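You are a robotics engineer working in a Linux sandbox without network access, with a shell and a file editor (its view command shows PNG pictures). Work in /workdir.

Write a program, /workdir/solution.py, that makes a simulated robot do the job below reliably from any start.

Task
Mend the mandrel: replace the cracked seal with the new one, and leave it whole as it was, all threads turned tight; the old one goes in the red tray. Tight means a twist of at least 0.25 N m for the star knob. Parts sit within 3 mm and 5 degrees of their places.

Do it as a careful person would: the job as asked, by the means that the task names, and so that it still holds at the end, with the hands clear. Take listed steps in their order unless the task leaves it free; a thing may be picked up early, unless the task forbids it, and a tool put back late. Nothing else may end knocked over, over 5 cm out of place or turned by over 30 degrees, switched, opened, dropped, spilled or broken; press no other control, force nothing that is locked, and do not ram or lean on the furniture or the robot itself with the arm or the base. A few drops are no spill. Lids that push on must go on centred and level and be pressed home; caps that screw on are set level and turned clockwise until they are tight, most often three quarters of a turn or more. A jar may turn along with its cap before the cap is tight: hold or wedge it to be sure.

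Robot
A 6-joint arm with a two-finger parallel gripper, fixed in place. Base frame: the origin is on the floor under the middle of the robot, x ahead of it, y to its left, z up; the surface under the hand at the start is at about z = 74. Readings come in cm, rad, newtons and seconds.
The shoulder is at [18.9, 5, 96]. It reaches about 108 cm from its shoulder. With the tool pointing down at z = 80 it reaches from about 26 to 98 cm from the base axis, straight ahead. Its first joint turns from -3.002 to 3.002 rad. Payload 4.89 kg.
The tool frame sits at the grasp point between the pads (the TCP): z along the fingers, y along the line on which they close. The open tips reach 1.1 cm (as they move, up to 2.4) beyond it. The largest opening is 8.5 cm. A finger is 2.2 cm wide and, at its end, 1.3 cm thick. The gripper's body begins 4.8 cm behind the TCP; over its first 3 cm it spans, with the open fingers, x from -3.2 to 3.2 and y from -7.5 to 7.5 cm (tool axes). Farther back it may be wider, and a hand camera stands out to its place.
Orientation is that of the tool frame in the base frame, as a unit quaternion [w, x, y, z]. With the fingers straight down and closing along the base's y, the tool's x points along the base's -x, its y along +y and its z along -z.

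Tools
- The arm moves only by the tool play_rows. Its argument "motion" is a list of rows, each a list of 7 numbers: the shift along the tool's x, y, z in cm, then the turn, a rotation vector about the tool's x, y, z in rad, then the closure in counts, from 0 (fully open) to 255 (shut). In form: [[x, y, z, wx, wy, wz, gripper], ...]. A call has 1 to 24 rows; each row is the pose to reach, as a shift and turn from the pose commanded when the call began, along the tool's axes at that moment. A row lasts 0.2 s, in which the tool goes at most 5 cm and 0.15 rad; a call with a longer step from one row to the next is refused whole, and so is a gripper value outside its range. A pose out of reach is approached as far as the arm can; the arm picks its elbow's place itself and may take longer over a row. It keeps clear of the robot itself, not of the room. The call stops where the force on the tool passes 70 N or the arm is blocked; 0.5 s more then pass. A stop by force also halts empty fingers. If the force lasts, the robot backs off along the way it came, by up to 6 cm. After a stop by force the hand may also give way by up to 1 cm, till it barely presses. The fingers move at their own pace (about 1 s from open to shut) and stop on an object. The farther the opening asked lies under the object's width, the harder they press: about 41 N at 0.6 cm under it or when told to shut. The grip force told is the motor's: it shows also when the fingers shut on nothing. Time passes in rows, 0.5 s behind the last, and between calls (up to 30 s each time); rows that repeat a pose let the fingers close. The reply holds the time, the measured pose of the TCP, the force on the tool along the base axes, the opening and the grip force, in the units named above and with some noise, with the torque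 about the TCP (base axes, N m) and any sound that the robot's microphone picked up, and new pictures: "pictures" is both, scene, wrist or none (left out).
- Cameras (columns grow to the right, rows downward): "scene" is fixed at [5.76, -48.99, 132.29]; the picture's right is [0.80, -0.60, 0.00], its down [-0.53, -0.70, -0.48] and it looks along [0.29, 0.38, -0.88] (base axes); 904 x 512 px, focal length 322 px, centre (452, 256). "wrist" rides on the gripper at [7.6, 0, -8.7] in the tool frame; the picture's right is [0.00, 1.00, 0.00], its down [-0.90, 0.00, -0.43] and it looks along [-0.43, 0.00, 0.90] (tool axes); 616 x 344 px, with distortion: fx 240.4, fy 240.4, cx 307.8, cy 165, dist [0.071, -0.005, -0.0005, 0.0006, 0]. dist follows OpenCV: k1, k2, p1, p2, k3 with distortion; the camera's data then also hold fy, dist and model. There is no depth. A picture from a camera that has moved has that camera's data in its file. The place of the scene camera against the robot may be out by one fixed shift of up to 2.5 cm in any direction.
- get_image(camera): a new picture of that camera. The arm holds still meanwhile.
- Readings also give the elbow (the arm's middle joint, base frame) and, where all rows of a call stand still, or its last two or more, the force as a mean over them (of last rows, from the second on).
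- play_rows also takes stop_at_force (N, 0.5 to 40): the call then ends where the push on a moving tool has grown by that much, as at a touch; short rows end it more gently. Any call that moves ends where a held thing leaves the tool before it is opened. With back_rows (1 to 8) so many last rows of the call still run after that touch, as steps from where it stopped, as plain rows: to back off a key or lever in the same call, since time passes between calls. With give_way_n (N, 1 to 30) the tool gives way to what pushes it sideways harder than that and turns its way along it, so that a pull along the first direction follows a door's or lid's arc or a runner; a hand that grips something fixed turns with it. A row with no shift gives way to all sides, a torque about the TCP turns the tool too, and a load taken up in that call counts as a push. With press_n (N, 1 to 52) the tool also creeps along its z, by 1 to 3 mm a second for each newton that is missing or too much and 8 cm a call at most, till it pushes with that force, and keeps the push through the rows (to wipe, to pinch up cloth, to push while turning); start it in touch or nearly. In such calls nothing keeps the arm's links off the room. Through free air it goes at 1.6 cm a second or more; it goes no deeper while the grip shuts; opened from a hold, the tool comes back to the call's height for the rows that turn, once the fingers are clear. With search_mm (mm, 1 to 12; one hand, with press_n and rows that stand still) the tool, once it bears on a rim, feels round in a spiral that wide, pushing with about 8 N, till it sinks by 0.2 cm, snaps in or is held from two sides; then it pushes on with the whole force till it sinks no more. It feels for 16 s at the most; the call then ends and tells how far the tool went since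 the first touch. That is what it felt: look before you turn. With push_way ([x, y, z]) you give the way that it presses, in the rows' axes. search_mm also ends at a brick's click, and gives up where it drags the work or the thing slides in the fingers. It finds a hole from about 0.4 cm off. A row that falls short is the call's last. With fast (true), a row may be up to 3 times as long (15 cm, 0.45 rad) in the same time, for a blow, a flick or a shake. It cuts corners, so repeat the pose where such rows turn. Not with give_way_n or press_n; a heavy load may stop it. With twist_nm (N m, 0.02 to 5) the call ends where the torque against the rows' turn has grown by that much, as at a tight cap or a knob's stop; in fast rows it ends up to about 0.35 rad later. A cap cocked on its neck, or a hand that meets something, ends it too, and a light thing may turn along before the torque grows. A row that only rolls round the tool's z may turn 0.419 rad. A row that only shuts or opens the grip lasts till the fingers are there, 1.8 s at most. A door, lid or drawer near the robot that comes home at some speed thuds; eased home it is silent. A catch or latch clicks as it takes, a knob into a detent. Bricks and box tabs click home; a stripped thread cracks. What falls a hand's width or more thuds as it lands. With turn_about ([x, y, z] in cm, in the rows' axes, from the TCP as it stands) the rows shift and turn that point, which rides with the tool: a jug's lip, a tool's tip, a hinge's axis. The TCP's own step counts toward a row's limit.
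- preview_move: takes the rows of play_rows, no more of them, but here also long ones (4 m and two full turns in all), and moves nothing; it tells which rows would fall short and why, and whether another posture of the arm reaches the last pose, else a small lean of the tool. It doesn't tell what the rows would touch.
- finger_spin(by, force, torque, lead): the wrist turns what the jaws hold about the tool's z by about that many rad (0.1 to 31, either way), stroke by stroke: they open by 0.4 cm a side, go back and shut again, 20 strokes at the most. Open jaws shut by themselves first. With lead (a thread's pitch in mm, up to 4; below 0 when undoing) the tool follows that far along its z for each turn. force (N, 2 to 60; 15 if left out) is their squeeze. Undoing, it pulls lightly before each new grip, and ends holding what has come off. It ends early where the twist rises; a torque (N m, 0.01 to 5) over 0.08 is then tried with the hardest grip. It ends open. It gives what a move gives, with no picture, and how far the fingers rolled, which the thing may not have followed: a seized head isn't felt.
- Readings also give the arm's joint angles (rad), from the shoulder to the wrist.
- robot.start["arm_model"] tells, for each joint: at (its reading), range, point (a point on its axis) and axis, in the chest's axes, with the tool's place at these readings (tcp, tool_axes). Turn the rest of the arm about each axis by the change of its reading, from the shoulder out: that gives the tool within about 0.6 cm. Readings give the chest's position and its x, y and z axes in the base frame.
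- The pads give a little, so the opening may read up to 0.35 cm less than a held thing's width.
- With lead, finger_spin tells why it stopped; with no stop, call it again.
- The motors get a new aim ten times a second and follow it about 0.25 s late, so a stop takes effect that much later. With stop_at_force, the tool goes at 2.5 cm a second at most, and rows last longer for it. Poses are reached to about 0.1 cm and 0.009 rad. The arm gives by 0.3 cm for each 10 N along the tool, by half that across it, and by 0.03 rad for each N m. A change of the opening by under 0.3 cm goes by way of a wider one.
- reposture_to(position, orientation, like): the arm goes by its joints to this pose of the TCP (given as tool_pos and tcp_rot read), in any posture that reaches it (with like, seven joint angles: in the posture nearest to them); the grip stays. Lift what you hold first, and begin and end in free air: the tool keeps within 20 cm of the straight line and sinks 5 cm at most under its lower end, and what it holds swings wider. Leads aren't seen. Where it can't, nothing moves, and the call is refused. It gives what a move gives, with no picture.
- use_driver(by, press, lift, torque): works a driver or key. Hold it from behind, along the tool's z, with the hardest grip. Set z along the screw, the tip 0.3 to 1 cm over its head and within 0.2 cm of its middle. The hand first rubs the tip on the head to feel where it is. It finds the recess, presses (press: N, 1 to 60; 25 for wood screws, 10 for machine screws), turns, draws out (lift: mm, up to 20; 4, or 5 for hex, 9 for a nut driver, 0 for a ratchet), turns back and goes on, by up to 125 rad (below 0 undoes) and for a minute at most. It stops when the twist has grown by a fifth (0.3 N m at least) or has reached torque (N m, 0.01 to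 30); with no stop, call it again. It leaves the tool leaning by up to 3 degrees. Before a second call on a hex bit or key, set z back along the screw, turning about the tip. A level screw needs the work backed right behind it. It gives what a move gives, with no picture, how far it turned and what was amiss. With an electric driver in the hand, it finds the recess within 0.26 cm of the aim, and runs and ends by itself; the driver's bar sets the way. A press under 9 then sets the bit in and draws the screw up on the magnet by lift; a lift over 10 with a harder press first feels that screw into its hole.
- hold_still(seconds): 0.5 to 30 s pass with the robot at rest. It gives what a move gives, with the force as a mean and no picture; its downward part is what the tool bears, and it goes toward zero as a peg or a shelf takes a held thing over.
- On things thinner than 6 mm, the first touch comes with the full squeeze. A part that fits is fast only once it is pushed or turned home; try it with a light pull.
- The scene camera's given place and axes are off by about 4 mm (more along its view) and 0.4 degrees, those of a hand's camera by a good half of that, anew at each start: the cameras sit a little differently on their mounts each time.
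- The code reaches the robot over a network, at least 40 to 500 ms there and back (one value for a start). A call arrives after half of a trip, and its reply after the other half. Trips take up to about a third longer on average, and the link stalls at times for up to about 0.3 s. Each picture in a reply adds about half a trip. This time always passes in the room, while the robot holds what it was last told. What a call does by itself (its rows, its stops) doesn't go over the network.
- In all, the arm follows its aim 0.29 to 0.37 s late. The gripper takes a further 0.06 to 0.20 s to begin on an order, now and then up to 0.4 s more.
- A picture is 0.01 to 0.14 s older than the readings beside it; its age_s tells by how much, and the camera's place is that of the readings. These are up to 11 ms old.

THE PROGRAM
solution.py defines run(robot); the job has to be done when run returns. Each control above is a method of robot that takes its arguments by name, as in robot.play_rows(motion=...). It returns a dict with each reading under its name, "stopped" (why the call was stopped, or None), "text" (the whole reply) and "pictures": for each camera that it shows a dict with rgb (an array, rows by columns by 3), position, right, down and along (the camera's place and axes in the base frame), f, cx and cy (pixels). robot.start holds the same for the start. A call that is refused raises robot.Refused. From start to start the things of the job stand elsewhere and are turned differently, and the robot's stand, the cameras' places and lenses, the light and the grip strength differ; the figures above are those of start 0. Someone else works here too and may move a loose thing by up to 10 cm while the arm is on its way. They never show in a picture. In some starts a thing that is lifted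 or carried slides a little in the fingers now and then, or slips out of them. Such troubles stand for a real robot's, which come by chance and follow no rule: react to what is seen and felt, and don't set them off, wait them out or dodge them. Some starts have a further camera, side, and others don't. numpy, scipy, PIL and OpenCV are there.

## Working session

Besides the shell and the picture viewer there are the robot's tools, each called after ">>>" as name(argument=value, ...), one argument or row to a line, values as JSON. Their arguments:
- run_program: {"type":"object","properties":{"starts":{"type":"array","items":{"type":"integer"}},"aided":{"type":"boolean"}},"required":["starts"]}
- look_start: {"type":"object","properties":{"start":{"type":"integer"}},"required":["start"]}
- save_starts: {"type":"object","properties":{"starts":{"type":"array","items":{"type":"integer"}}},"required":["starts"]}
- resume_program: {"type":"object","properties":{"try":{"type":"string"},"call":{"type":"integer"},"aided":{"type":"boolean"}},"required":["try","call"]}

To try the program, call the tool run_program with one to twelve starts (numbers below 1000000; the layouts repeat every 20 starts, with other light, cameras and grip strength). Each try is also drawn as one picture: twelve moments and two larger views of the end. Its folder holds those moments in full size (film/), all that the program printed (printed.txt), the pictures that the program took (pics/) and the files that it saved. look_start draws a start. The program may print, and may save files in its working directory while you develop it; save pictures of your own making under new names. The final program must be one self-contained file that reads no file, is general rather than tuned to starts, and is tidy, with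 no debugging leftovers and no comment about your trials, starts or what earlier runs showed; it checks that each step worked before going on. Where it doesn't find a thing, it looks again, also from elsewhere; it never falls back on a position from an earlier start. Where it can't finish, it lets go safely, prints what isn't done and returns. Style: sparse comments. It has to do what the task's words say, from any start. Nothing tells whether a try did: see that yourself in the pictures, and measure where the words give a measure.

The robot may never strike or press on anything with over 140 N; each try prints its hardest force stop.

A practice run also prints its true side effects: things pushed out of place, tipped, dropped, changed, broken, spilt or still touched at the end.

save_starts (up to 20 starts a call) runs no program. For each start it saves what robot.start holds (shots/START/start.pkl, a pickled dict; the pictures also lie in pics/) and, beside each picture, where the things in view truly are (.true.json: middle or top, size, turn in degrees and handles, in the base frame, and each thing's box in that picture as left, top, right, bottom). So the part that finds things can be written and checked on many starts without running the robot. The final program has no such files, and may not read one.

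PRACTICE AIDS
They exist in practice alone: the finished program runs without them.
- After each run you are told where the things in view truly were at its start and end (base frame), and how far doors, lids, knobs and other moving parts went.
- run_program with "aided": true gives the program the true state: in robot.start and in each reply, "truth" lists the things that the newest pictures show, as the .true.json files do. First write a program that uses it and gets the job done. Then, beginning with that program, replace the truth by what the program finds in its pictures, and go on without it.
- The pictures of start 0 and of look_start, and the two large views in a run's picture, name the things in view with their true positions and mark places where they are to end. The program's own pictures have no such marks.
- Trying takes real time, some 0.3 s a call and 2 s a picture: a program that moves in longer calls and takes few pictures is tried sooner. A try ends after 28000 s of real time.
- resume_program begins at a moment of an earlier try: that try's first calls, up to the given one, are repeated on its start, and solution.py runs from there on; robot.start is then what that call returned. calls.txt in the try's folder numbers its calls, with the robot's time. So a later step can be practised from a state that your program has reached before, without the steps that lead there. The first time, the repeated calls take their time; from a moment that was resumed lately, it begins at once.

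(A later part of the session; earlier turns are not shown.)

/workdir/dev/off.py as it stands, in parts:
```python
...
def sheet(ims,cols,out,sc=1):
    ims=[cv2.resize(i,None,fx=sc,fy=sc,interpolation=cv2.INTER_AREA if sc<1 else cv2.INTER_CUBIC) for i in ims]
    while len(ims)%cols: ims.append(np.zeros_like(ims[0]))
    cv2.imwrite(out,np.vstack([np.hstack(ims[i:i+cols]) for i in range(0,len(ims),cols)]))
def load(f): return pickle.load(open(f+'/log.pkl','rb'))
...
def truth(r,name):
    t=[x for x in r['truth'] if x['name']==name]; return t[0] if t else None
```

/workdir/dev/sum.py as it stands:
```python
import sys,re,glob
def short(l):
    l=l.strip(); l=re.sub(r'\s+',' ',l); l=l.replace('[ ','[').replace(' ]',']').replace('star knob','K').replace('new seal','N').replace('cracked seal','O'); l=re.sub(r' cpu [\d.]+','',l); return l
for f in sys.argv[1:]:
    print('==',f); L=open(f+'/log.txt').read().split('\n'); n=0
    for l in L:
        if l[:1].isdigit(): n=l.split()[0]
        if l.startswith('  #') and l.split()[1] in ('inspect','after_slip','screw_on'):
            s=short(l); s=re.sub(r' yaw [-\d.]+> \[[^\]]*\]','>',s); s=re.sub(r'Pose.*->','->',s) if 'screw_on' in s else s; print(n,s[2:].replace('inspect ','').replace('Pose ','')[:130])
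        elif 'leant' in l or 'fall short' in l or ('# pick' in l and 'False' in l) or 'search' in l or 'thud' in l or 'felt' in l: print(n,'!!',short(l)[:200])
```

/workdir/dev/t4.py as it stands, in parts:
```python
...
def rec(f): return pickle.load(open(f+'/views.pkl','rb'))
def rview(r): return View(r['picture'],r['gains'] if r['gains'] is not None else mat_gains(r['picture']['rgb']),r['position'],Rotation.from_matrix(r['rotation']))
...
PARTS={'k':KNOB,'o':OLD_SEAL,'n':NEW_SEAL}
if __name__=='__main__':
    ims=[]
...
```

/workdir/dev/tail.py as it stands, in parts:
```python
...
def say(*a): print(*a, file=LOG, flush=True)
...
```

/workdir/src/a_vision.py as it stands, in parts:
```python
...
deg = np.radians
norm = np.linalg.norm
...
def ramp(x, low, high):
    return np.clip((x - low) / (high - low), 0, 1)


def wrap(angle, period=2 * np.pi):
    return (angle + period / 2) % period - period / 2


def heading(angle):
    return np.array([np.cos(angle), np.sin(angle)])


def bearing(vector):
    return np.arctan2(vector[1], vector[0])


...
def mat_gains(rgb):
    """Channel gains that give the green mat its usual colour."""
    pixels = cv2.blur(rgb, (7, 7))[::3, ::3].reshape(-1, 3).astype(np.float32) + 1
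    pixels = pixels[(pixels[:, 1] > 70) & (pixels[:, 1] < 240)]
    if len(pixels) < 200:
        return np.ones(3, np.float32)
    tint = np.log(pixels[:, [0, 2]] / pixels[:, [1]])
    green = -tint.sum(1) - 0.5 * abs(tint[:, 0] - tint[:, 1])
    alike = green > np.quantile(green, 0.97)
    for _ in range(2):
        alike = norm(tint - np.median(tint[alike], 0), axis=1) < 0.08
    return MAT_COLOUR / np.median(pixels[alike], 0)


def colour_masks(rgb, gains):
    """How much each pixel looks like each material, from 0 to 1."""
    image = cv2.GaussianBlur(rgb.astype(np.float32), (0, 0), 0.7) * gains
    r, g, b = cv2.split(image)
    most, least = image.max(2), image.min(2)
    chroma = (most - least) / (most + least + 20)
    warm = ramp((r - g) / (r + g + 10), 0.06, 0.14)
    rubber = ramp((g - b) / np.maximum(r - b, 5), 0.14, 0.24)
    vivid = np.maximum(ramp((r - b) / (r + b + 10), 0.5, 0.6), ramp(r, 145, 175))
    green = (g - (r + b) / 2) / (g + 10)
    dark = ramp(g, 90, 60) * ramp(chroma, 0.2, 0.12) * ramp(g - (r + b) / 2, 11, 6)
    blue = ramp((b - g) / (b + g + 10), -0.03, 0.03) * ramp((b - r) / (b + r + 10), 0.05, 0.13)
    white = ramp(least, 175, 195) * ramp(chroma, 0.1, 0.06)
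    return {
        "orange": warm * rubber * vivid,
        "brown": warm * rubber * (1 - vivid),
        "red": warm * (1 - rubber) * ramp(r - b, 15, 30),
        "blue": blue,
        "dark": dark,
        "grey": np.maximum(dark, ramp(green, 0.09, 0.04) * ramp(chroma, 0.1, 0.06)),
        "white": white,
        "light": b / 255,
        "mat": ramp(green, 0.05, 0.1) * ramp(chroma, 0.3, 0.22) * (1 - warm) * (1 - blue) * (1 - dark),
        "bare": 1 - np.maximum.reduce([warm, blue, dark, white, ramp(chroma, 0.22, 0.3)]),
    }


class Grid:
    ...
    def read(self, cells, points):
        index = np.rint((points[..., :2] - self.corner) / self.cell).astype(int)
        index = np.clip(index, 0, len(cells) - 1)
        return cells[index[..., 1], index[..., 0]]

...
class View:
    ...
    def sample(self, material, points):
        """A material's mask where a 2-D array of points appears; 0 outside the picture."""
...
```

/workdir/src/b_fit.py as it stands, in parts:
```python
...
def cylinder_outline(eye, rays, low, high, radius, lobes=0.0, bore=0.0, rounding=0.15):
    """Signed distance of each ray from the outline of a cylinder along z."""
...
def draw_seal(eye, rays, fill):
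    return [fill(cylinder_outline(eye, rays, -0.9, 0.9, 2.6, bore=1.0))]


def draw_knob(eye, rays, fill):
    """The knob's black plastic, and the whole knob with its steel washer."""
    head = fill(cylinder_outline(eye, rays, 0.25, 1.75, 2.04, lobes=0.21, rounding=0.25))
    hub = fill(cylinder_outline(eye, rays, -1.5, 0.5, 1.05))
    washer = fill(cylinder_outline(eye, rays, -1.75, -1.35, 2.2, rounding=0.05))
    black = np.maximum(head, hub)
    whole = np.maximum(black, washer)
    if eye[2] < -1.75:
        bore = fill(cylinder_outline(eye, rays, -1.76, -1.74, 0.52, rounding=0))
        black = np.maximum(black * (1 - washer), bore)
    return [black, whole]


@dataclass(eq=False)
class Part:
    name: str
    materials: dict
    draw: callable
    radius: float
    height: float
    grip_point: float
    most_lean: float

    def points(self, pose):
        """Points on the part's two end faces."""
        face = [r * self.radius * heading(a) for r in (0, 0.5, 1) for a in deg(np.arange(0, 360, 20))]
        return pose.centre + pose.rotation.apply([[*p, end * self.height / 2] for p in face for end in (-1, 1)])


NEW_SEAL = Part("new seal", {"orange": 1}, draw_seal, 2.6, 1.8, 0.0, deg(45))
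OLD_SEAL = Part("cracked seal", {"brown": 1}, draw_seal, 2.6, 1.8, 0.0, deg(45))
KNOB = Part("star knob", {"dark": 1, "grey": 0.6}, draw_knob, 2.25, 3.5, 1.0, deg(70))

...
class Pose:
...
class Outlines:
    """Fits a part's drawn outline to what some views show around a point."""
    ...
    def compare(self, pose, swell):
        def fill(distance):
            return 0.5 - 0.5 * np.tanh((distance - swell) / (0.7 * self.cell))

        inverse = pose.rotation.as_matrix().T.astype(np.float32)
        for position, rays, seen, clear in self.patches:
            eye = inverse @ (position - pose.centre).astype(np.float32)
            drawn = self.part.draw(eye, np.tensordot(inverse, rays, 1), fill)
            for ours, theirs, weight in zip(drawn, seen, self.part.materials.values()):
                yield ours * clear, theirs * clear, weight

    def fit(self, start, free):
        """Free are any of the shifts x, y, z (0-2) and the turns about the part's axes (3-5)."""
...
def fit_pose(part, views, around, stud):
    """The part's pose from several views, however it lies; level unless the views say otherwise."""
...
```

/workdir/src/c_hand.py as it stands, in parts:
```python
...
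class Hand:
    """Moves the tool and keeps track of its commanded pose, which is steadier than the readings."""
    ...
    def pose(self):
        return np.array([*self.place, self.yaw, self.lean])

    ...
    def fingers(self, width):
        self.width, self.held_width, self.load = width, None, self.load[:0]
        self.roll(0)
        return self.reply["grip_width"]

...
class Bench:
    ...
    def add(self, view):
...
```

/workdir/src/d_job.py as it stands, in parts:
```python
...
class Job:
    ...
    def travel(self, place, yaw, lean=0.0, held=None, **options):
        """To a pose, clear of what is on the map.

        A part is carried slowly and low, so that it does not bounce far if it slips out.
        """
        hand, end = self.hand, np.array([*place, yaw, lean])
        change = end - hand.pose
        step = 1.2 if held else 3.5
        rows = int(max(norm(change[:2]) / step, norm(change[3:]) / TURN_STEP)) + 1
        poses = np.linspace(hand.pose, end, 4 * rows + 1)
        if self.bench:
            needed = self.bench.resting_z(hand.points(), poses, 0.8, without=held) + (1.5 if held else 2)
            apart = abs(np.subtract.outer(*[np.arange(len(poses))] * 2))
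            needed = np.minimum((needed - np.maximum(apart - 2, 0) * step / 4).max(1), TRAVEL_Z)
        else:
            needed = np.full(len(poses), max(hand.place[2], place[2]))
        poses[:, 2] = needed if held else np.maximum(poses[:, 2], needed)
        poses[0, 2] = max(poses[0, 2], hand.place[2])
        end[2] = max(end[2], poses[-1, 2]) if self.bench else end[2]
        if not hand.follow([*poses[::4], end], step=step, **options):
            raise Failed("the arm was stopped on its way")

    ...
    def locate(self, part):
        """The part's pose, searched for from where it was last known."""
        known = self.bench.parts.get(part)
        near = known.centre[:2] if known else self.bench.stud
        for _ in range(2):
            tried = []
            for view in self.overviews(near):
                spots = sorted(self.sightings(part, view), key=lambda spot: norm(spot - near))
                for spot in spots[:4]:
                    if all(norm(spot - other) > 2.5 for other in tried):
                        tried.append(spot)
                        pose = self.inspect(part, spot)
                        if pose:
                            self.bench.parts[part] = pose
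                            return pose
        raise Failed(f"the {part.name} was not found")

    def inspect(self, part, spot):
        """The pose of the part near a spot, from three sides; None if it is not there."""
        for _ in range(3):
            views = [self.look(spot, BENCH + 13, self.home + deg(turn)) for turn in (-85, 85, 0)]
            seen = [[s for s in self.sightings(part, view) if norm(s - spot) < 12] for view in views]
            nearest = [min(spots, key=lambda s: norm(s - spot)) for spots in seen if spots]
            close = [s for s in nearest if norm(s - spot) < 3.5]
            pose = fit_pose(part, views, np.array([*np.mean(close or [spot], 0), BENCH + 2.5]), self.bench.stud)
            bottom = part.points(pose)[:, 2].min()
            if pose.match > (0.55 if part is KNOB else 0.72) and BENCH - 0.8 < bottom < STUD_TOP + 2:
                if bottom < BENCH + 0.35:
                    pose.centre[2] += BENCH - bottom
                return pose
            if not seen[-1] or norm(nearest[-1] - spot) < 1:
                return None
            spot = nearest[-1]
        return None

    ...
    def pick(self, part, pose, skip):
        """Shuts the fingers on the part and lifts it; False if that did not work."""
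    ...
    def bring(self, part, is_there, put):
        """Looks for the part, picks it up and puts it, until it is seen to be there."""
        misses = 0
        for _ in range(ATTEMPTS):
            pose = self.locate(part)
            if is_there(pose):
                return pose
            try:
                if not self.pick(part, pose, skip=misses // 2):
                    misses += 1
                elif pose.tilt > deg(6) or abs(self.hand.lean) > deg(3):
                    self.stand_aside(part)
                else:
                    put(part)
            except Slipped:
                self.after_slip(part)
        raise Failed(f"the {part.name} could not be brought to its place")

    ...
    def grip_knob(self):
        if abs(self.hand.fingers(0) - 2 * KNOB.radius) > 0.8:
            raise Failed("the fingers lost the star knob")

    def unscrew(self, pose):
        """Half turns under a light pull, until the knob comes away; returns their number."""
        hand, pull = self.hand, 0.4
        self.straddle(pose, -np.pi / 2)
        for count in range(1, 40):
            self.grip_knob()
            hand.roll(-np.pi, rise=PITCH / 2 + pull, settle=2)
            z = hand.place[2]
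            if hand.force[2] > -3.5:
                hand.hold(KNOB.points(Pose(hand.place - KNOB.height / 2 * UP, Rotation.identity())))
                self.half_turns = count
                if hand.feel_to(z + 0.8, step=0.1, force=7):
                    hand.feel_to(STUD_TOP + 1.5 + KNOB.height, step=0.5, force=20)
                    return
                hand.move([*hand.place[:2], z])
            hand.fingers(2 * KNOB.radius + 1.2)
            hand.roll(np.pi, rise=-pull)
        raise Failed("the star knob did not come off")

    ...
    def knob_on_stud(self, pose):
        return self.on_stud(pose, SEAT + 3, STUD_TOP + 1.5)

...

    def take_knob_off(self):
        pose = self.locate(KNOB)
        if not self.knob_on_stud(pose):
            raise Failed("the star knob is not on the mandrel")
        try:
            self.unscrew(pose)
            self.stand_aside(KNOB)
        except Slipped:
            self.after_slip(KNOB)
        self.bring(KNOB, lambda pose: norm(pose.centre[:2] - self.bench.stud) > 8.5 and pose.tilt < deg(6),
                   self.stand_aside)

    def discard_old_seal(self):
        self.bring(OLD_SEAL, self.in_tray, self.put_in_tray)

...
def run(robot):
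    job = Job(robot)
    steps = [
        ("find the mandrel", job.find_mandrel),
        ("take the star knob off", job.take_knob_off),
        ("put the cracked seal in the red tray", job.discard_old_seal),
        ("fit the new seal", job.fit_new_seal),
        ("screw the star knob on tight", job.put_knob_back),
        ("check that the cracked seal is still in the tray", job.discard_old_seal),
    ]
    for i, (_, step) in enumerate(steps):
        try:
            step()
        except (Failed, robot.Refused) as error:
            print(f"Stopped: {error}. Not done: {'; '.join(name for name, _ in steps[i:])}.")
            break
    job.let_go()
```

```bash
cd /workdir && cat > dev/sub.py <<'E'
def sub(f,a,b,n=1):
    s=open(f).read(); assert s.count(a)>=1,(f,a); assert n!=1 or s.count(a)==1,(f,a,s.count(a)); open(f,'w').write(s.replace(a,b))
def between(f,a,b,new):
    s=open(f).read(); i=s.index(a); j=s.index(b,i); open(f,'w').write(s[:i]+new+s[j:])
A='/workdir/src/a_vision.py'; B='/workdir/src/b_fit.py'; C='/workdir/src/c_hand.py'; D='/workdir/src/d_job.py'
E
python3 - <<'E'
exec(open('/workdir/dev/sub.py').read())
sub(D,"poses[:, 2] = needed if held else np.maximum(poses[:, 2], needed)","poses[:, 2] = np.maximum(poses[:, 2].min() if held else poses[:, 2], needed)")
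sub(B,"    most_lean: float\n","    most_lean: float\n    good_match: float\n")
sub(B,"2.6, 1.8, 0.0, deg(45))","2.6, 1.8, 0.0, deg(45), 0.72)",2)
sub(B,"1.0, deg(70))","1.0, deg(70), 0.58)")
sub(D,'''        for _ in range(2):
            tried = []''','''        for least_match in (part.good_match, 0.8 * part.good_match):
            tried = []''')
sub(D,"pose = self.inspect(part, spot)","pose = self.inspect(part, spot, least_match)")
sub(D,"def inspect(self, part, spot):","def inspect(self, part, spot, least_match):")
sub(D,"if pose.match > (0.55 if part is KNOB else 0.72) and","if pose.match > least_match and")
sub(D,'''                if not self.pick(part, pose, skip=misses // 2):
''','''                if part is KNOB and self.knob_on_stud(pose):
                    self.unscrew(pose)
                    put(part)
                elif not self.pick(part, pose, skip=misses // 2):
''')
sub(D,'''until the knob comes away; returns their number."""''','''until the knob comes away."""''')
sub(D,'''        for count in range(1, 40):
            self.grip_knob()
''','''        for _ in range(40):
            self.half_turns += 1
            self.grip_knob()
''')
sub(D,"                self.half_turns = count\n","")
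between(D,"    def take_knob_off(self):","    def discard_old_seal",'''    def set_aside(self, pose):
        return norm(pose.centre[:2] - self.bench.stud) > 8.5 and pose.tilt < deg(6)

    def take_knob_off(self):
        self.bring(KNOB, self.set_aside, self.stand_aside)

''')
sub(D,"except (Failed, robot.Refused) as error:","except Exception as error:")
E
cat > dev/chaos.py <<'E'

# ======== development: own faults
rng = np.random.default_rng(); DONE = set()
def stack(): return [f.name for f in traceback.extract_stack()]
def phase(): return [n for n in stack() if n in ('take_knob_off', 'discard_old_seal', 'fit_new_seal', 'put_knob_back')][0]
_play = Hand.play
def play(self, poses, rows, **o):
    if self.held_width and 'travel' in stack() and norm(poses[-1, :2] - self.place[:2]) > 4 and ('drop', phase()) not in DONE:
        DONE.add(('drop', phase()))
        if rng.random() < P_DROP:
            k = int(rng.integers(0, max(1, len(rows) - 2)))
            rows = [r[:6] + [0 if i >= k else r[6]] for i, r in enumerate(rows[:k + 3])]
            _play(self, poses[:k + 3], rows); say('  # !! OWN DROP')
            self.held_width, self.load = None, self.load[:0]; self.fingers(0); raise Slipped
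    return _play(self, poses, rows, **o)
Hand.play = play
_align = Job.align
def align(self):
    _align(self)
    if self.hand.held_width and ('off', phase()) not in DONE:
        DONE.add(('off', phase()))
        if rng.random() < P_OFF:
            d = rng.uniform(0.5, 1.1) * heading(rng.uniform(0, 7)); self.hand.place[:2] += d; say('  # !! OWN OFFSET', d)
Job.align = align
_tray = Job.put_in_tray
def put_in_tray(self, part):
    if 'tray' not in DONE and rng.random() < P_TRAY:
        d = rng.uniform(4, 9) * heading(rng.uniform(0, 7)); self.bench.tray = self.bench.tray[0] + d, self.bench.tray[1]; say('  # !! OWN TRAY SHIFT', d)
    DONE.add('tray'); return _tray(self, part)
Job.put_in_tray = put_in_tray
P_DROP, P_OFF, P_TRAY = 0.85, 0.3, 0.0
E
sed -i "s/or 'felt' in l:/or 'OWN' in l:/; s/or 'fall short' in l or/or/; s/or 'search' in l or 'thud' in l//" dev/sum.py; sh dev/build.sh dev/tail.py dev/chaos.py
```

```text
1210 solution.py
```

>>> run_program(
  starts=[41,43,47,48,51,53,56,58,59,40,42,50],
  aided=true,
)

```text
start 41: the program ran to its end; ended at 983 s after 400 calls; force stops 0; side effects: none; picture: runs/015_start41/film.png
truly, at the start (base frame, cm): new seal middle [39.4, -73.6, 74.9], turned -117.0 degrees; star knob middle [35.0, -56.0, 80.9], turned 180.0 degrees; cracked seal middle [35.0, -56.0, 78.3], turned 180.0 degrees; red tray top [14.2, -67.0, 74.4], turned -179.0 degrees; brass coupling middle [-11.0, -89.0, 75.4], turned 150.0 degrees; ball valve lever middle [0.6, -91.5, 78.8], turned to 0.0 degrees (shut 90.0, open 0.0); ball valve middle [2.0, -91.0, 76.2], turned -160.0 degrees; tray middle [14.2, -67.0, 75.7], turned -179.0 degrees
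truly, at the end (base frame, cm): new seal middle [35.0, -56.0, 78.3], turned -122.0 degrees; star knob middle [35.0, -56.0, 80.9], turned 33.0 degrees; cracked seal middle [14.0, -66.9, 75.3], turned 169.0 degrees; red tray top [14.2, -67.0, 74.4], turned -179.0 degrees; tray middle [14.2, -67.0, 75.7], turned -179.0 degrees; ball valve lever middle [0.6, -91.5, 78.8], turned to 0.0 degrees (shut 90.0, open 0.0); ball valve middle [2.0, -91.0, 76.2], turned -160.0 degrees; brass coupling middle [-11.0, -89.0, 75.4], turned 150.0 degrees
truly, parts that move: ball valve lever turns from 90 (shut) to 0 (open) degrees: 0 at the start, 0 to 0 on the way, 0 at the end
The star knob slipped out of the fingers; looking for it.
The star knob slipped out of the fingers; looking for it.
The cracked seal slipped out of the fingers; looking for it.
The star knob slipped out of the fingers; looking for it.

start 43: the program ran to its end; ended at 1262 s after 470 calls; force stops 0; side effects: none; picture: runs/015_start43/film.png
truly, at the start (base frame, cm): new seal middle [52.0, -54.8, 74.9], turned 129.0 degrees; star knob middle [40.0, -46.0, 80.9], turned -180.0 degrees; cracked seal middle [40.0, -46.0, 78.3], turned -180.0 degrees; red tray top [22.2, -47.5, 74.4], turned 162.0 degrees
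truly, at the end (base frame, cm): new seal middle [40.0, -46.0, 78.3], turned 37.0 degrees; star knob middle [40.0, -46.0, 80.9], turned 96.0 degrees; cracked seal middle [22.2, -47.7, 75.3], turned 161.0 degrees; red tray top [22.2, -47.5, 74.4], turned 162.0 degrees; tray middle [22.2, -47.5, 75.7], turned 162.0 degrees; ball valve lever middle [5.6, -81.5, 78.8], turned to 0.0 degrees (shut 90.0, open 0.0); ball valve middle [7.0, -81.0, 76.2], turned -160.0 degrees
truly, parts that move: ball valve lever turns from 90 (shut) to 0 (open) degrees: 0 at the start, 0 to 0 on the way, 0 at the end
The star knob slipped out of the fingers; looking for it.
The cracked seal slipped out of the fingers; looking for it.
The new seal slipped out of the fingers; looking for it.
The star knob slipped out of the fingers; looking for it.

start 47: the program ran to its end; ended at 804 s after 309 calls; force stops 0; side effects: none; picture: runs/015_start47/film.png
truly, at the start (base frame, cm): new seal middle [58.6, -64.8, 74.9], turned 119.0 degrees; star knob middle [40.0, -56.0, 80.9], turned -180.0 degrees; cracked seal middle [40.0, -56.0, 78.3], turned -180.0 degrees; red tray top [21.3, -62.3, 74.4], turned 169.0 degrees
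truly, at the end (base frame, cm): new seal middle [40.0, -56.0, 78.3], turned 123.0 degrees; star knob middle [40.0, -56.0, 80.9], turned 43.0 degrees; cracked seal middle [23.2, -61.6, 75.3], turned -179.0 degrees; red tray top [21.3, -62.3, 74.4], turned 169.0 degrees; tray middle [21.3, -62.3, 75.7], turned 169.0 degrees; ball valve lever middle [5.6, -91.5, 78.8], turned to 0.0 degrees (shut 90.0, open 0.0); ball valve middle [7.0, -91.0, 76.2], turned -160.0 degrees; brass coupling middle [-6.0, -89.0, 75.4], turned 150.0 degrees
truly, parts that move: ball valve lever turns from 90 (shut) to 0 (open) degrees: 0 at the start, 0 to 0 on the way, 0 at the end
The star knob slipped out of the fingers; looking for it.
The cracked seal slipped out of the fingers; looking for it.
The new seal slipped out of the fingers; looking for it.
The star knob slipped out of the fingers; looking for it.

start 48: the program ran to its end; ended at 1285 s after 483 calls; force stops 0; side effects: none; picture: runs/015_start48/film.png
truly, at the start (base frame, cm): new seal middle [61.4, -49.7, 74.9], turned 6.0 degrees; star knob middle [50.0, -51.0, 80.9], turned -180.0 degrees; cracked seal middle [50.0, -51.0, 78.3], turned -180.0 degrees; red tray top [34.6, -49.5, 74.4], turned 176.0 degrees; tray middle [34.6, -49.5, 75.7], turned 176.0 degrees
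truly, at the end (base frame, cm): new seal middle [50.0, -51.0, 78.3], turned 168.0 degrees; star knob middle [50.0, -51.0, 80.9], turned 26.0 degrees; cracked seal middle [34.8, -49.4, 75.3], turned 176.0 degrees; red tray top [34.4, -49.5, 74.4], turned 176.0 degrees; tray middle [34.4, -49.5, 75.7], turned 176.0 degrees; ball valve lever middle [15.6, -86.5, 78.8], turned to 0.0 degrees (shut 90.0, open 0.0); ball valve middle [17.0, -86.0, 76.2], turned -160.0 degrees
truly, parts that move: ball valve lever turns from 90 (shut) to 0 (open) degrees: 0 at the start, 0 to 0 on the way, 0 at the end
The new seal slipped out of the fingers; looking for it.
The new seal slipped out of the fingers; looking for it.
The star knob slipped out of the fingers; looking for it.

start 51: the program ran to its end; ended at 873 s after 367 calls; force stops 0; side effects: none; picture: runs/015_start51/film.png
truly, at the start (base frame, cm): new seal middle [55.7, -62.7, 74.9], turned 122.0 degrees; star knob middle [40.0, -56.0, 80.9], turned -180.0 degrees; cracked seal middle [40.0, -56.0, 78.3], turned -180.0 degrees; red tray top [20.7, -55.6, 74.4], turned -152.0 degrees
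truly, at the end (base frame, cm): new seal middle [40.1, -56.0, 78.3], turned 90.0 degrees; star knob middle [40.0, -56.0, 80.9], turned 25.0 degrees; cracked seal middle [21.6, -55.5, 75.3], turned -154.0 degrees; red tray top [20.7, -55.6, 74.4], turned -152.0 degrees; tray middle [20.7, -55.6, 75.7], turned -152.0 degrees; ball valve lever middle [5.6, -91.5, 78.8], turned to 0.0 degrees (shut 90.0, open 0.0); ball valve middle [7.0, -91.0, 76.2], turned -160.0 degrees
truly, parts that move: ball valve lever turns from 90 (shut) to 0 (open) degrees: 0 at the start, 0 to 0 on the way, 0 at the end
The star knob slipped out of the fingers; looking for it.
The cracked seal slipped out of the fingers; looking for it.
The new seal slipped out of the fingers; looking for it.
The star knob slipped out of the fingers; looking for it.

start 53: the program ran to its end; ended at 899 s after 352 calls; force stops 0; side effects: none; picture: runs/015_start53/film.png
truly, at the start (base frame, cm): new seal middle [43.3, -67.0, 74.9], turned -49.0 degrees; star knob middle [35.0, -56.0, 80.9], turned 180.0 degrees; cracked seal middle [35.0, -56.0, 78.3], turned 180.0 degrees; red tray top [19.2, -48.4, 74.4], turned 160.0 degrees; tray middle [19.2, -48.4, 75.7], turned 160.0 degrees; ball valve lever middle [0.6, -91.5, 78.8], turned to 0.0 degrees (shut 90.0, open 0.0)
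truly, at the end (base frame, cm): new seal middle [35.0, -56.0, 78.3], turned -61.0 degrees; star knob middle [35.0, -56.0, 80.9], turned -16.0 degrees; cracked seal middle [19.4, -48.4, 75.3], turned 160.0 degrees; red tray top [19.2, -48.4, 74.4], turned 160.0 degrees; tray middle [19.2, -48.4, 75.7], turned 160.0 degrees
truly, parts that move: ball valve lever turns from 90 (shut) to 0 (open) degrees: 0 at the start, 0 to 0 on the way, 0 at the end
The star knob slipped out of the fingers; looking for it.
The cracked seal slipped out of the fingers; looking for it.
The new seal slipped out of the fingers; looking for it.
The star knob slipped out of the fingers; looking for it.

start 56: the program ran to its end; ended at 439 s after 182 calls; force stops 0; side effects: none; picture: runs/015_start56/film.png
truly, at the start (base frame, cm): new seal middle [51.7, -50.8, 74.9], turned 173.0 degrees; star knob middle [40.0, -51.0, 80.9], turned -180.0 degrees; cracked seal middle [40.0, -51.0, 78.3], turned -180.0 degrees; red tray top [17.6, -55.8, 74.4], turned 141.0 degrees
truly, at the end (base frame, cm): new seal middle [51.7, -50.8, 74.9], turned 173.0 degrees; star knob middle [40.0, -51.0, 80.9], turned -180.0 degrees; cracked seal middle [40.0, -51.0, 78.3], turned 180.0 degrees; red tray top [17.6, -55.8, 74.4], turned 141.0 degrees; tray middle [17.6, -55.8, 75.7], turned 141.0 degrees; leaflet middle [63.3, -69.3, 87.3], turned 178.0 degrees
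Stopped: the star knob could not be brought to its place. Not done: take the star knob off; put the cracked seal in the red tray; fit the new seal; screw the star knob on tight; check that the cracked seal is still in the tray.

start 58: the program ran to its end; ended at 1112 s after 438 calls; force stops 0; side effects: none; picture: runs/015_start58/film.png
truly, at the start (base frame, cm): new seal middle [54.3, -63.9, 74.9], turned -52.0 degrees; star knob middle [40.0, -56.0, 80.9], turned 180.0 degrees; cracked seal middle [40.0, -56.0, 78.3], turned 180.0 degrees; red tray top [17.2, -64.9, 74.4], turned 164.0 degrees
truly, at the end (base frame, cm): new seal middle [40.0, -56.0, 78.3], turned -57.0 degrees; star knob middle [40.0, -56.0, 80.9], turned -155.0 degrees; cracked seal middle [17.8, -64.9, 75.3], turned -106.0 degrees; red tray top [17.1, -64.9, 74.4], turned 164.0 degrees; tray middle [17.1, -64.9, 75.7], turned 164.0 degrees; ball valve lever middle [5.6, -91.5, 78.8], turned to 0.0 degrees (shut 90.0, open 0.0); ball valve middle [7.0, -91.0, 76.2], turned -160.0 degrees; brass coupling middle [-6.0, -89.0, 75.4], turned 150.0 degrees
truly, parts that move: ball valve lever turns from 90 (shut) to 0 (open) degrees: 0 at the start, 0 to 0 on the way, 0 at the end
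The star knob slipped out of the fingers; looking for it.
The cracked seal slipped out of the fingers; looking for it.
The new seal slipped out of the fingers; looking for it.
The new seal slipped out of the fingers; looking for it.
The star knob slipped out of the fingers; looking for it.

start 59: the program ran to its end; ended at 225 s after 98 calls; force stops 0; side effects: none; picture: runs/015_start59/film.png
truly, at the start (base frame, cm): new seal middle [46.6, -54.3, 74.9], turned -145.0 degrees; star knob middle [35.0, -51.0, 80.9], turned -180.0 degrees; cracked seal middle [35.0, -51.0, 78.3], turned -180.0 degrees; red tray top [12.6, -52.7, 74.4], turned 152.0 degrees; tray middle [12.6, -52.7, 75.7], turned 152.0 degrees; ball valve lever middle [0.6, -86.5, 78.8], turned to 0.0 degrees (shut 90.0, open 0.0)
truly, at the end (base frame, cm): new seal middle [46.6, -54.3, 74.9], turned -145.0 degrees; star knob middle [-6.9, -76.5, 76.1], turned -154.0 degrees; cracked seal middle [35.0, -51.0, 78.3], turned -180.0 degrees; red tray top [12.6, -52.7, 74.4], turned 152.0 degrees; ball valve lever middle [0.6, -86.5, 78.8], turned to 0.0 degrees (shut 90.0, open 0.0); ball valve middle [2.0, -86.0, 76.2], turned -160.0 degrees; leaflet middle [51.3, -82.7, 87.3], turned -177.0 degrees; brass coupling middle [-11.0, -84.0, 75.4], turned 150.0 degrees; tray middle [12.6, -52.7, 75.7], turned 152.0 degrees
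truly, parts that move: ball valve lever turns from 90 (shut) to 0 (open) degrees: 0 at the start, 0 to 0 on the way, 0 at the end
The star knob slipped out of the fingers; looking for it.
Stopped: the arm was stopped on its way. Not done: take the star knob off; put the cracked seal in the red tray; fit the new seal; screw the star knob on tight; check that the cracked seal is still in the tray.

start 40: the program ran to its end; ended at 1022 s after 401 calls; force stops 0; side effects: none; picture: runs/015_start40/film.png
truly, at the start (base frame, cm): new seal middle [53.7, -58.7, 74.9], turned -89.0 degrees; star knob middle [35.0, -51.0, 80.9], turned 180.0 degrees; cracked seal middle [35.0, -51.0, 78.3], turned 180.0 degrees; red tray top [12.3, -51.7, 74.4], turned -151.0 degrees; brass coupling middle [-11.0, -84.0, 75.4], turned 150.0 degrees; ball valve lever middle [0.6, -86.5, 78.8], turned to 0.0 degrees (shut 90.0, open 0.0); ball valve middle [2.0, -86.0, 76.2], turned -160.0 degrees; tray middle [12.3, -51.7, 75.7], turned -151.0 degrees
truly, at the end (base frame, cm): new seal middle [35.0, -51.0, 78.3], turned -92.0 degrees; star knob middle [35.0, -51.0, 80.9], turned -21.0 degrees; cracked seal middle [12.4, -51.8, 75.3], turned -150.0 degrees; red tray top [12.3, -51.7, 74.4], turned -151.0 degrees; tray middle [12.3, -51.7, 75.7], turned -151.0 degrees; ball valve lever middle [0.6, -86.5, 78.8], turned to 0.0 degrees (shut 90.0, open 0.0); ball valve middle [2.0, -86.0, 76.2], turned -160.0 degrees; brass coupling middle [-11.0, -84.0, 75.4], turned 150.0 degrees
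truly, parts that move: ball valve lever turns from 90 (shut) to 0 (open) degrees: 0 at the start, 0 to 0 on the way, 0 at the end
The star knob slipped out of the fingers; looking for it.
The new seal slipped out of the fingers; looking for it.
The star knob slipped out of the fingers; looking for it.

start 42: the program ran to its end; ended at 646 s after 247 calls; force stops 0; side effects: none; picture: runs/015_start42/film.png
truly, at the start (base frame, cm): new seal middle [48.6, -56.4, 74.9], turned 89.0 degrees; star knob middle [45.0, -46.0, 80.9], turned 180.0 degrees; cracked seal middle [45.0, -46.0, 78.3], turned 180.0 degrees; red tray top [27.5, -42.0, 74.4], turned 156.0 degrees; tray middle [27.5, -42.0, 75.7], turned 156.0 degrees
truly, at the end (base frame, cm): new seal middle [54.5, -72.1, 75.1], turned 94.0 degrees; star knob middle [57.6, -46.2, 75.7], turned -120.0 degrees; cracked seal middle [27.4, -42.0, 75.3], turned -113.0 degrees; red tray top [27.5, -42.0, 74.4], turned 156.0 degrees; leaflet middle [76.7, -64.2, 87.3], turned -175.0 degrees; tray middle [27.5, -42.0, 75.7], turned 156.0 degrees
truly, parts that move: ball valve lever turns from 90 (shut) to 0 (open) degrees: 0 at the start, 0 to 0 on the way, 0 at the end
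The cracked seal slipped out of the fingers; looking for it.
The new seal slipped out of the fingers; looking for it.
Stopped: the arm was stopped on its way. Not done: fit the new seal; screw the star knob on tight; check that the cracked seal is still in the tray.

start 50: the program ran to its end; ended at 1129 s after 440 calls; force stops 0; side effects: none; picture: runs/015_start50/film.png
truly, at the start (base frame, cm): new seal middle [35.6, -32.8, 74.9], turned 123.0 degrees; star knob middle [45.0, -46.0, 80.9], turned -180.0 degrees; cracked seal middle [45.0, -46.0, 78.3], turned -180.0 degrees; red tray top [23.4, -52.8, 74.4], turned 172.0 degrees; tray middle [23.4, -52.8, 75.7], turned 172.0 degrees
truly, at the end (base frame, cm): new seal middle [45.0, -46.0, 78.3], turned 144.0 degrees; star knob middle [45.0, -46.0, 80.9], turned 40.0 degrees; cracked seal middle [22.6, -52.5, 75.3], turned 73.0 degrees; red tray top [22.6, -52.9, 74.4], turned 174.0 degrees; tray middle [22.6, -52.9, 75.7], turned 174.0 degrees; ball valve lever middle [10.6, -81.5, 78.8], turned to 0.0 degrees (shut 90.0, open 0.0); ball valve middle [12.0, -81.0, 76.2], turned -160.0 degrees; brass coupling middle [-1.0, -79.0, 75.4], turned 150.0 degrees
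truly, parts that move: ball valve lever turns from 90 (shut) to 0 (open) degrees: 0 at the start, 0 to 0 on the way, 0 at the end
The star knob slipped out of the fingers; looking for it.
The cracked seal slipped out of the fingers; looking for it.
The cracked seal slipped out of the fingers; looking for it.
The new seal slipped out of the fingers; looking for it.
The star knob slipped out of the fingers; looking for it.
```

```bash
cd /workdir; python3 dev/sum.py runs/015_start56 | head -5; grep -m3 "hover\|# pick" runs/015_start56/log.txt | cut -c1-200; for s in 59 42; do python3 dev/sum.py runs/015_start$s | tail -4; tail -9 runs/015_start$s/log.txt | cut -c1-260; done
```

```text
== runs/015_start56
25 K <[40.0, -51.0, 80.9] tilt 0> 0.58 -> [39.94 -51.1 80.38] tilt 0 spin 29 match 0.62 misfit 6.07
35 !! # pick K <[40.0, -51.0, 80.9] tilt 0 yaw -180.0> Pose [39.94 -51.1 80.38] tilt 0 spin 29 match 0.62 misfit 6.07 -> False
44 K <[40.0, -51.0, 80.9] tilt 0> 0.58 -> [39.91 -51.09 80.39] tilt 0 spin 30 match 0.61 misfit 6.29
54 !! # pick K <[40.0, -51.0, 80.9] tilt 0 yaw -180.0> Pose [39.91 -51.09 80.39] tilt 0 spin 30 match 0.61 misfit 6.29 -> False
  # hover star knob <[40.0, -51.0, 80.9] tilt 0 yaw -180.0> Pose [ 39.86 -51.1   80.38] tilt 0 spin 29 match 0.86 misfit 0.64 moved [-0.09 -0.    0.  ]
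  # pick star knob <[40.0, -51.0, 80.9] tilt 0 yaw -180.0> Pose [ 39.94 -51.1   80.38] tilt 0 spin 29 match 0.62 misfit 6.07 -> False cpu 0.9
  # hover star knob <[40.0, -51.0, 80.9] tilt 0 yaw -180.0> Pose [ 39.81 -51.06  80.39] tilt 0 spin 30 match 0.85 misfit 0.67 moved [-0.1   0.04  0.  ]
== runs/015_start59
25 K <[35.0, -51.0, 80.9] tilt 0> 0.58 -> [34.97 -51.01 80.56] tilt 0 spin 31 match 0.73 misfit 4.17
85 !! # !! OWN DROP
88 after_slip K <[-6.9, -76.5, 76.1] tilt 92 yaw -154.0> -> None
  # after_slip star knob <[-6.9, -76.5, 76.1] tilt 92 yaw -154.0> -> None cpu 0.2
90 overviews.look.travel t 217.2 p [32.0, -54.62, 95.93] yaw 90 lean -0 F [0.16, 0.34, 0.58] Mz 0.01 w 8.53
91 ['inspect', 'look', 'reaches'] would fall short: row 1 (row 1: joint 3 at its end (1 is at the shoulder); short by 8.6 cm and 0.0 rad; no cle
92 ['inspect', 'look', 'reaches'] would fall short: row 1 (row 1: joint 3 at its end (1 is at the shoulder); short by 6.4 cm and 0.0 rad; no cle
93 ['inspect', 'look', 'reaches'] would fall short: row 1 (row 1: joint 3 at its end (1 is at the shoulder); short by 4.0 cm and 0.0 rad; no cle
94 ['inspect', 'look', 'reaches'] would fall short: row 1 (row 1: joint 3 at its end (1 is at the shoulder); short by 1.8 cm and 0.0 rad; no cle
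96 inspect.look.travel t 222.8 p [22.69, -87.03, 97.44] yaw 9 lean -0 F [-0.6, 0.2, 0.0] Mz 0.01 w 8.53 out of reach, approached as far as the arm can: row 16 (row 16: joint 3 at its end (1 is a
97 let_go.fingers.roll t 224.0 p [22.7, -87.02, 97.45] yaw 9 lean -0 F [0.26, -0.01, 0.08] Mz 0.03 w 8.53
98 _run_code.let_go.move t 225.2 p [22.71, -87.0, 97.91] yaw 9 lean -0 F [-0.5, -0.4, 0.4] Mz 0.0 w 8.53
217 N <[48.7, -56.4, 74.9] tilt 0> 0.72 -> [48.54 -56.47 74.9] tilt 0 spin -4 match 0.92 misfit 0.24
224 !! # !! OWN DROP
227 after_slip N <[54.5, -72.1, 75.1] tilt 176 yaw 94.0> -> None
243 N <[54.5, -72.1, 75.1] tilt 176> 0.72 -> None
238 inspect.look.travel t 624.9 p [54.34, -71.56, 103.83] yaw 5 lean 0 F [-0.14, -0.01, -0.03] Mz -0.01 w 8.51
240 inspect.look.travel t 627.7 p [54.35, -71.56, 103.83] yaw 23 lean 0 F [0.0, -0.1, -0.9] Mz 0.0 w 8.51 out of reach, approached as far as the arm can: row 4 (row 4: joint 3 at its end (1 is at 
241 inspect.look.travel t 631.3 p [54.15, -71.55, 103.83] yaw 105 lean -0 F [-0.19, 0.4, 0.29] Mz 0.03 w 8.51
243 inspect.look.travel t 636.4 p [54.26, -71.64, 103.97] yaw 41 lean 0 F [-0.03, -0.08, -0.2] Mz 0.02 w 8.51
  # fit_pose new seal <[54.5, -72.1, 75.1] tilt 176 yaw 94.0> [ 54.64 -72.62  76.5 ] [ 45.   -45.96] -> Pose [ 54.85 -72.22  74.64] tilt 0 spin -0 match 0.17 misfit 6.33 cpu 2.2
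  # inspect new seal <[54.5, -72.1, 75.1] tilt 176 yaw 94.0> [ 54.04 -70.69] 0.72 -> None cpu 7.5
245 overviews.look.travel t 643.2 p [60.43, -48.39, 104.21] yaw 116 lean 0 F [0.32, 0.48, -0.45] Mz 0.04 w 8.51
246 let_go.fingers.roll t 644.6 p [60.43, -48.4, 104.21] yaw 116 lean 0 F [-0.05, -0.18, -0.22] Mz -0.01 w 8.51
247 _run_code.let_go.move t 645.9 p [60.43, -48.4, 104.21] yaw 116 lean 0 F [0.25, 0.19, 0.05] Mz -0.02 w 8.51
```

```bash
cd /workdir && python3 dev/t4.py 015_start56:25:k 015_start42:243:n; cp dev/m.png dev/a.png; cat > dev/pv.py <<'E'
exec(open('dev/t4.py').read().split("if __name__")[0])
ims=[]
for arg in sys.argv[1:]:
    f,ns=arg.split(':'); R=rec('runs/'+f)
    for n in ns.split(','):
        r=[r for r in R if r['n']==int(n)][0]; im=np.ascontiguousarray(r['picture']['rgb'][...,::-1]); cv2.putText(im,f[4:]+':'+n,(5,18),0,0.6,(0,255,255),2); ims.append(im)
sheet(ims,min(3,len(ims)),'dev/b.png',0.8)
E
grep "look.travel" runs/015_start42/log.txt | tail -9 | cut -c1-100;  python3 dev/pv.py 015_start42:229,238,243 015_start59:90; sed -n '/^245 /p' runs/015_start42/log.txt
```

```text
015_start56:25:k [-0.02 -0.1  -0.52] tilt 0.0 0 match 0.62 misfit 5.73 t 11.1
015_start42:243:n [ 0.37 -0.08 -0.43] tilt 0.0 176 match 0.17 misfit 6.32 t 1.9
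231 inspect.look.travel t 604.0 p [54.14, -70.61, 98.28] yaw 5 lean -0 F [0.31, -0.06, 0.44] Mz -0.0
233 inspect.look.travel t 608.8 p [53.97, -70.65, 103.92] yaw 94 lean 0 F [0.9, -0.3, -1.2] Mz 0.03 
234 inspect.look.travel t 612.4 p [53.98, -70.78, 104.15] yaw 174 lean 0 F [-0.15, -0.21, -0.21] Mz 
236 inspect.look.travel t 617.4 p [53.91, -70.74, 103.95] yaw 90 lean -0 F [0.18, 0.02, -0.17] Mz -0
238 inspect.look.travel t 624.9 p [54.34, -71.56, 103.83] yaw 5 lean 0 F [-0.14, -0.01, -0.03] Mz -0
240 inspect.look.travel t 627.7 p [54.35, -71.56, 103.83] yaw 23 lean 0 F [0.0, -0.1, -0.9] Mz 0.0 w
241 inspect.look.travel t 631.3 p [54.15, -71.55, 103.83] yaw 105 lean -0 F [-0.19, 0.4, 0.29] Mz 0.
243 inspect.look.travel t 636.4 p [54.26, -71.64, 103.97] yaw 41 lean 0 F [-0.03, -0.08, -0.2] Mz 0.
245 overviews.look.travel t 643.2 p [60.43, -48.39, 104.21] yaw 116 lean 0 F [0.32, 0.48, -0.45] Mz 
245 overviews.look.travel t 643.2 p [60.43, -48.39, 104.21] yaw 116 lean 0 F [0.32, 0.48, -0.45] Mz 0.04 w 8.51
```

View /workdir/dev/a.png

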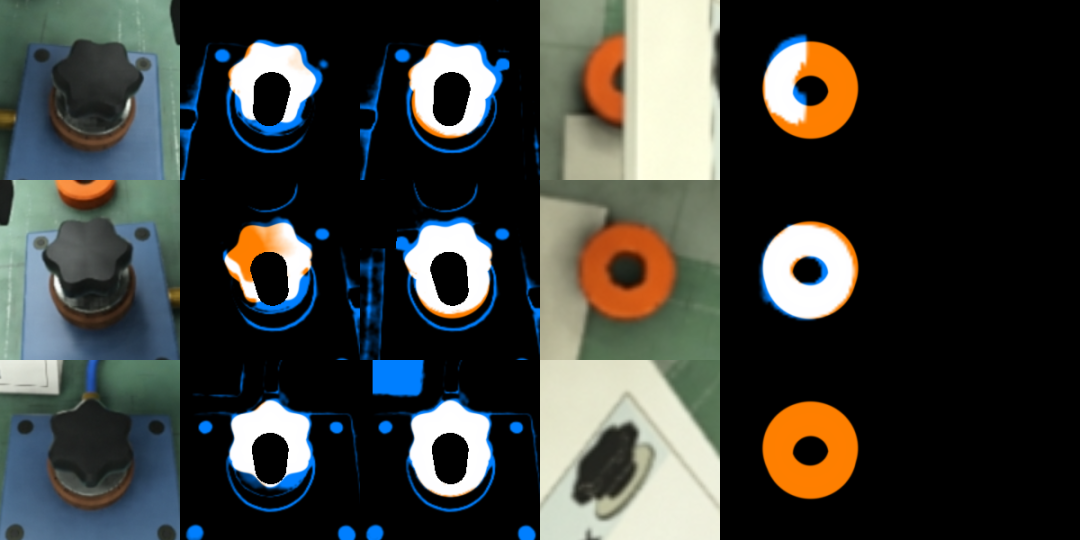

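View /workdir/dev/b.png

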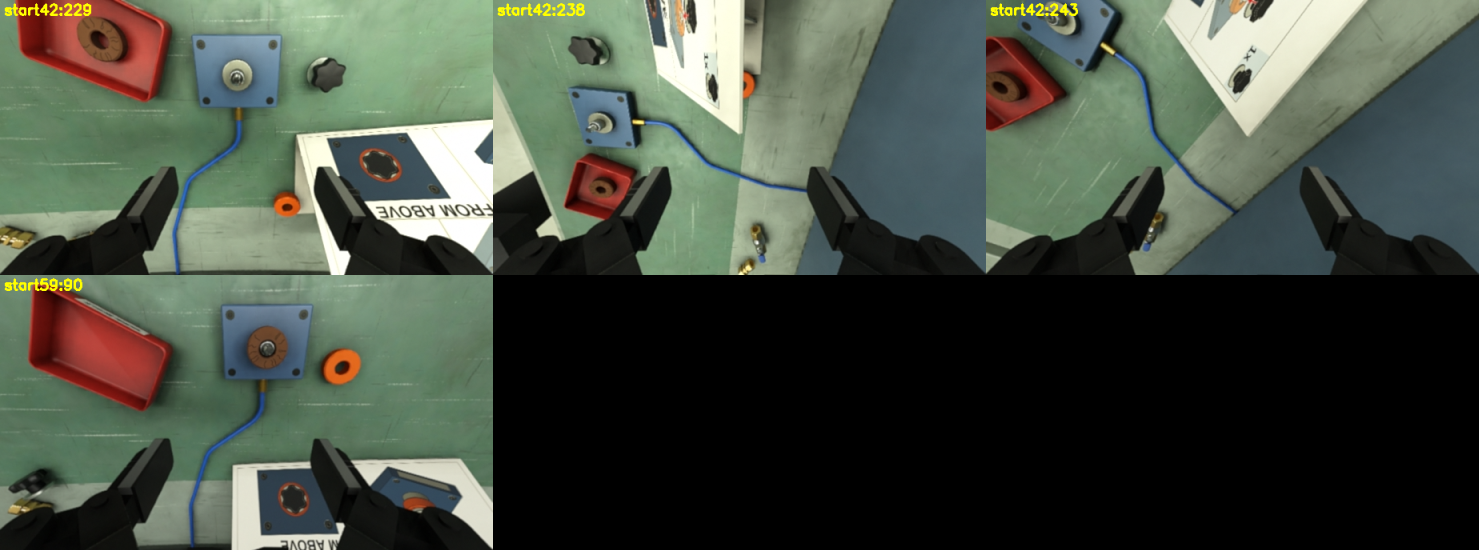

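```bash
cd /workdir && nproc && cat > dev/sets.py <<'E'
exec(open('dev/t4.py').read().split("if __name__")[0])
import re
NAMES={p.name:p for p in (KNOB,OLD_SEAL,NEW_SEAL)}
def sets(pattern,part):
    for f in sorted(glob.glob('runs/'+pattern)):
        R=rec(f); n=0
        for l in open(f+'/log.txt'):
            if l[:1].isdigit() and 'look.travel' in l: n=int(l.split()[0])
            if l.startswith('  # fit_pose '+part.name):
                i=[j for j,r in enumerate(R) if r['n']==n]
                if not i: continue
                S=R[i[0]-2:i[0]+1]; t=[truth(r,part.name) for r in S if r['truth']]; t=[x for x in t if x]
                around=np.array(re.findall(r'\[([^\]]*)\]',l.split('->')[0])[-2].split(),float)
                yield f[5:]+':%d'%n,S,(t[-1] if t else None),around
E
cat > dev/t5.py <<'E'
exec(open('dev/sets.py').read())
H=[];W=[];U=[]
for name,S,t,around in sets('01[345]*',KNOB):
    if not t or norm(around[:2]-t['centre'][:2])>3: continue
    c=np.array(t['centre'])
    for r in S:
        v=rview(r); im=cv2.GaussianBlur(r['picture']['rgb'].astype(np.float32),(0,0),0.7)*r['gains']; v.masks['im']=im
        a=np.arange(0,6.28,0.2)
        if t['tilt']<3:
            p=np.array([[[*(c[:2]+q*heading(x)),c[2]+1.75] for x in a] for q in (0.4,0.9,1.4)]); H.append(v.sample('im',p).reshape(-1,3))
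            d=bearing(v.position-c); p=np.array([[[*(c[:2]+q*heading(d+x)),c[2]-1.35] for x in np.linspace(-.8,.8,9)] for q in (1.6,1.9)]); W.append(v.sample('im',p).reshape(-1,3))
        if t['tilt']>177:
            p=np.array([[[*(c[:2]+q*heading(x)),c[2]+1.75] for x in a] for q in (1.2,1.5,1.8)]); U.append(v.sample('im',p).reshape(-1,3))
for n,X in (('head',H),('washer shade',W),('washer up',U)):
    m=np.array([np.median(x[:,1]) for x in X]); hi=np.array([np.quantile(x[:,1],0.9) for x in X]); A=np.vstack(X)
    print(n,len(X),'median g',np.quantile(m,[0,.05,.25,.5,.75,.95,1]),'q90',np.quantile(hi,[0,.5,.75,.95,1]),'green',np.quantile(A[:,1]-(A[:,0]+A[:,2])/2,[.01,.1,.5,.9,.99]),'b-r',np.quantile(A[:,2]-A[:,0],[.01,.1,.5,.9,.99]))
E
python3 dev/t5.py
```

```text
2
head 354 median g [23.56 27.37 35.14 45.02 61.94 75.55 90.67] q90 [ 27.51  56.62  76.09  87.97 107.5 ] green [-3.35 -1.94 -0.52  0.37  1.  ] b-r [-2.76 -1.63 -0.46  0.68  1.96]
washer shade 354 median g [ 18.68  32.08  48.36  67.54  80.21 102.81 127.2 ] q90 [ 27.63  87.1  105.98 127.84 163.51] green [-2.27  0.01  2.03  9.19 12.25] b-r [-7.43 -3.54 -0.61  2.95  9.57]
washer up 15 median g [112.2  113.38 127.32 169.32 213.43 243.27 267.58] q90 [125.49 228.91 245.23 272.14 281.03] green [-20.1  -12.61  -0.19   3.25   4.23] b-r [-6.6  -5.57 -3.15  3.96 36.64]
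```

```bash
cd /workdir && cat > dev/t6.py <<'E'
import os; os.environ['OMP_NUM_THREADS']='1'; os.environ['OPENBLAS_NUM_THREADS']='1'
exec(open('dev/sets.py').read()); cv2.setNumThreads(1)
from multiprocessing import Pool
part=PARTS[sys.argv[2]]; mode=sys.argv[3]; every=int(sys.argv[4])
def job(x):
    name,S,t,around=x; V=[rview(r) for r in S]; k=S[-1]['stud']; c=np.array(t['centre'])
    if mode=='quick': p=Outlines(part,V,c,k,half=5).fit(Pose(c+0.1,Rotation.from_euler('z',t['yaw']+30,degrees=True)),(0,1,2,5))
    else: p=fit_pose(part,V,around,k)
    tt=t['tilt'] if part is KNOB else min(t['tilt'],180-t['tilt'])
    return name,norm(c[:2]-k)<1,tt,p.centre-c,np.degrees(p.tilt)-tt,p.match,p.misfit,np.degrees(wrap(p.spin-deg(t['yaw']+30),deg(60)))
X=[x for x in sets(sys.argv[1],part) if x[2] and norm(x[3][:2]-x[2]['centre'][:2])<4]
X=[x for i,x in enumerate(X) if (x[2]['tilt']<2 and i%every==0) or (x[2]['tilt']>=2 and mode!='quick')]
with Pool(2) as P: R=P.map(job,X,1)
for lab,f in (('stud',lambda r:r[1] and r[2]<2),('level',lambda r:not r[1] and r[2]<2)):
    Q=[r for r in R if f(r)]; E=np.array([r[3] for r in Q]); 
    if Q: print(lab,len(Q),'mean',E.mean(0),'sd',E.std(0),'max',abs(E).max(0),'match',np.quantile([r[5] for r in Q],[0,.5,1]),'tilterr',round(max(abs(r[4]) for r in Q)),'spin',round(max(abs(r[7]) for r in Q)))
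for r in R:
    if r[2]>=2 or abs(r[4])>2: print(r[0],'tilt',r[2],'err',r[3],round(r[4]),'match %.2f misfit %.2f'%r[5:7])
E
python3 dev/t6.py '01[345]*' k quick 2
cp src/a_vision.py /tmp/a0.py; cp src/b_fit.py /tmp/b0.py
python3 - <<'E'
exec(open('/workdir/dev/sub.py').read())
sub(A,"dark = ramp(g, 90, 60) * ramp(chroma, 0.2, 0.12) * ramp(g - (r + b) / 2, 11, 6)","dark = ramp(g, 125, 90) * ramp(most - least, 16, 8)")
sub(B,'''    return [fill(cylinder_outline(eye, rays, -0.9, 0.9, 2.6, bore=1.0))]''','''    ring = fill(cylinder_outline(eye, rays, -0.9, 0.9, 2.6, bore=1.0))
    return [(ring, ring)]''')
between(B,'''    if eye[2] < -1.75:''','''@dataclass(eq=False)''','''    if eye[2] > -1.75:
        return [(black, whole), (whole, whole)]
    bore = fill(cylinder_outline(eye, rays, -1.76, -1.74, 0.52, rounding=0))
    black = np.maximum(black * (1 - washer), bore)
    return [(black, black), (whole, whole)]


''')
sub(B,'''            for ours, theirs, weight in zip(drawn, seen, self.part.materials.values()):
                yield ours * clear, theirs * clear, weight''','''            for limits, mask, weight in zip(drawn, seen, self.part.materials.values()):
                yield np.clip(mask, *limits) * clear, mask * clear, weight''')
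E
python3 dev/t6.py '01[345]*' k quick 2;  python3 dev/t4.py 015_start56:25:k 013_start3:25:k 013_start1:99:k
```

```text
stud 31 mean [-0.03 -0.07 -0.16] sd [0.05 0.05 0.2 ] max [0.13 0.19 0.55] match [0.58 0.75 0.83] tilterr 0 spin 2
level 28 mean [-0.02 -0.05 -0.12] sd [0.06 0.05 0.18] max [0.12 0.14 0.65] match [0.74 0.81 0.88] tilterr 0 spin 1
stud 31 mean [-0.01 -0.02  0.09] sd [0.05 0.04 0.16] max [0.12 0.12 0.48] match [0.85 0.89 0.95] tilterr 0 spin 1
level 28 mean [-0.02 -0.02 -0.05] sd [0.05 0.04 0.17] max [0.12 0.08 0.47] match [0.86 0.91 0.94] tilterr 0 spin 1
015_start56:25:k [-0.01 -0.   -0.06] tilt 0.0 0 match 0.87 misfit 1.80 t 9.0
013_start3:25:k [-0.02 -0.1   0.2 ] tilt 0.0 0 match 0.92 misfit 1.40 t 9.1
013_start1:99:k [-0.06  0.1  -0.05] tilt 0.0 0 match 0.91 misfit 0.77 t 9.0
```

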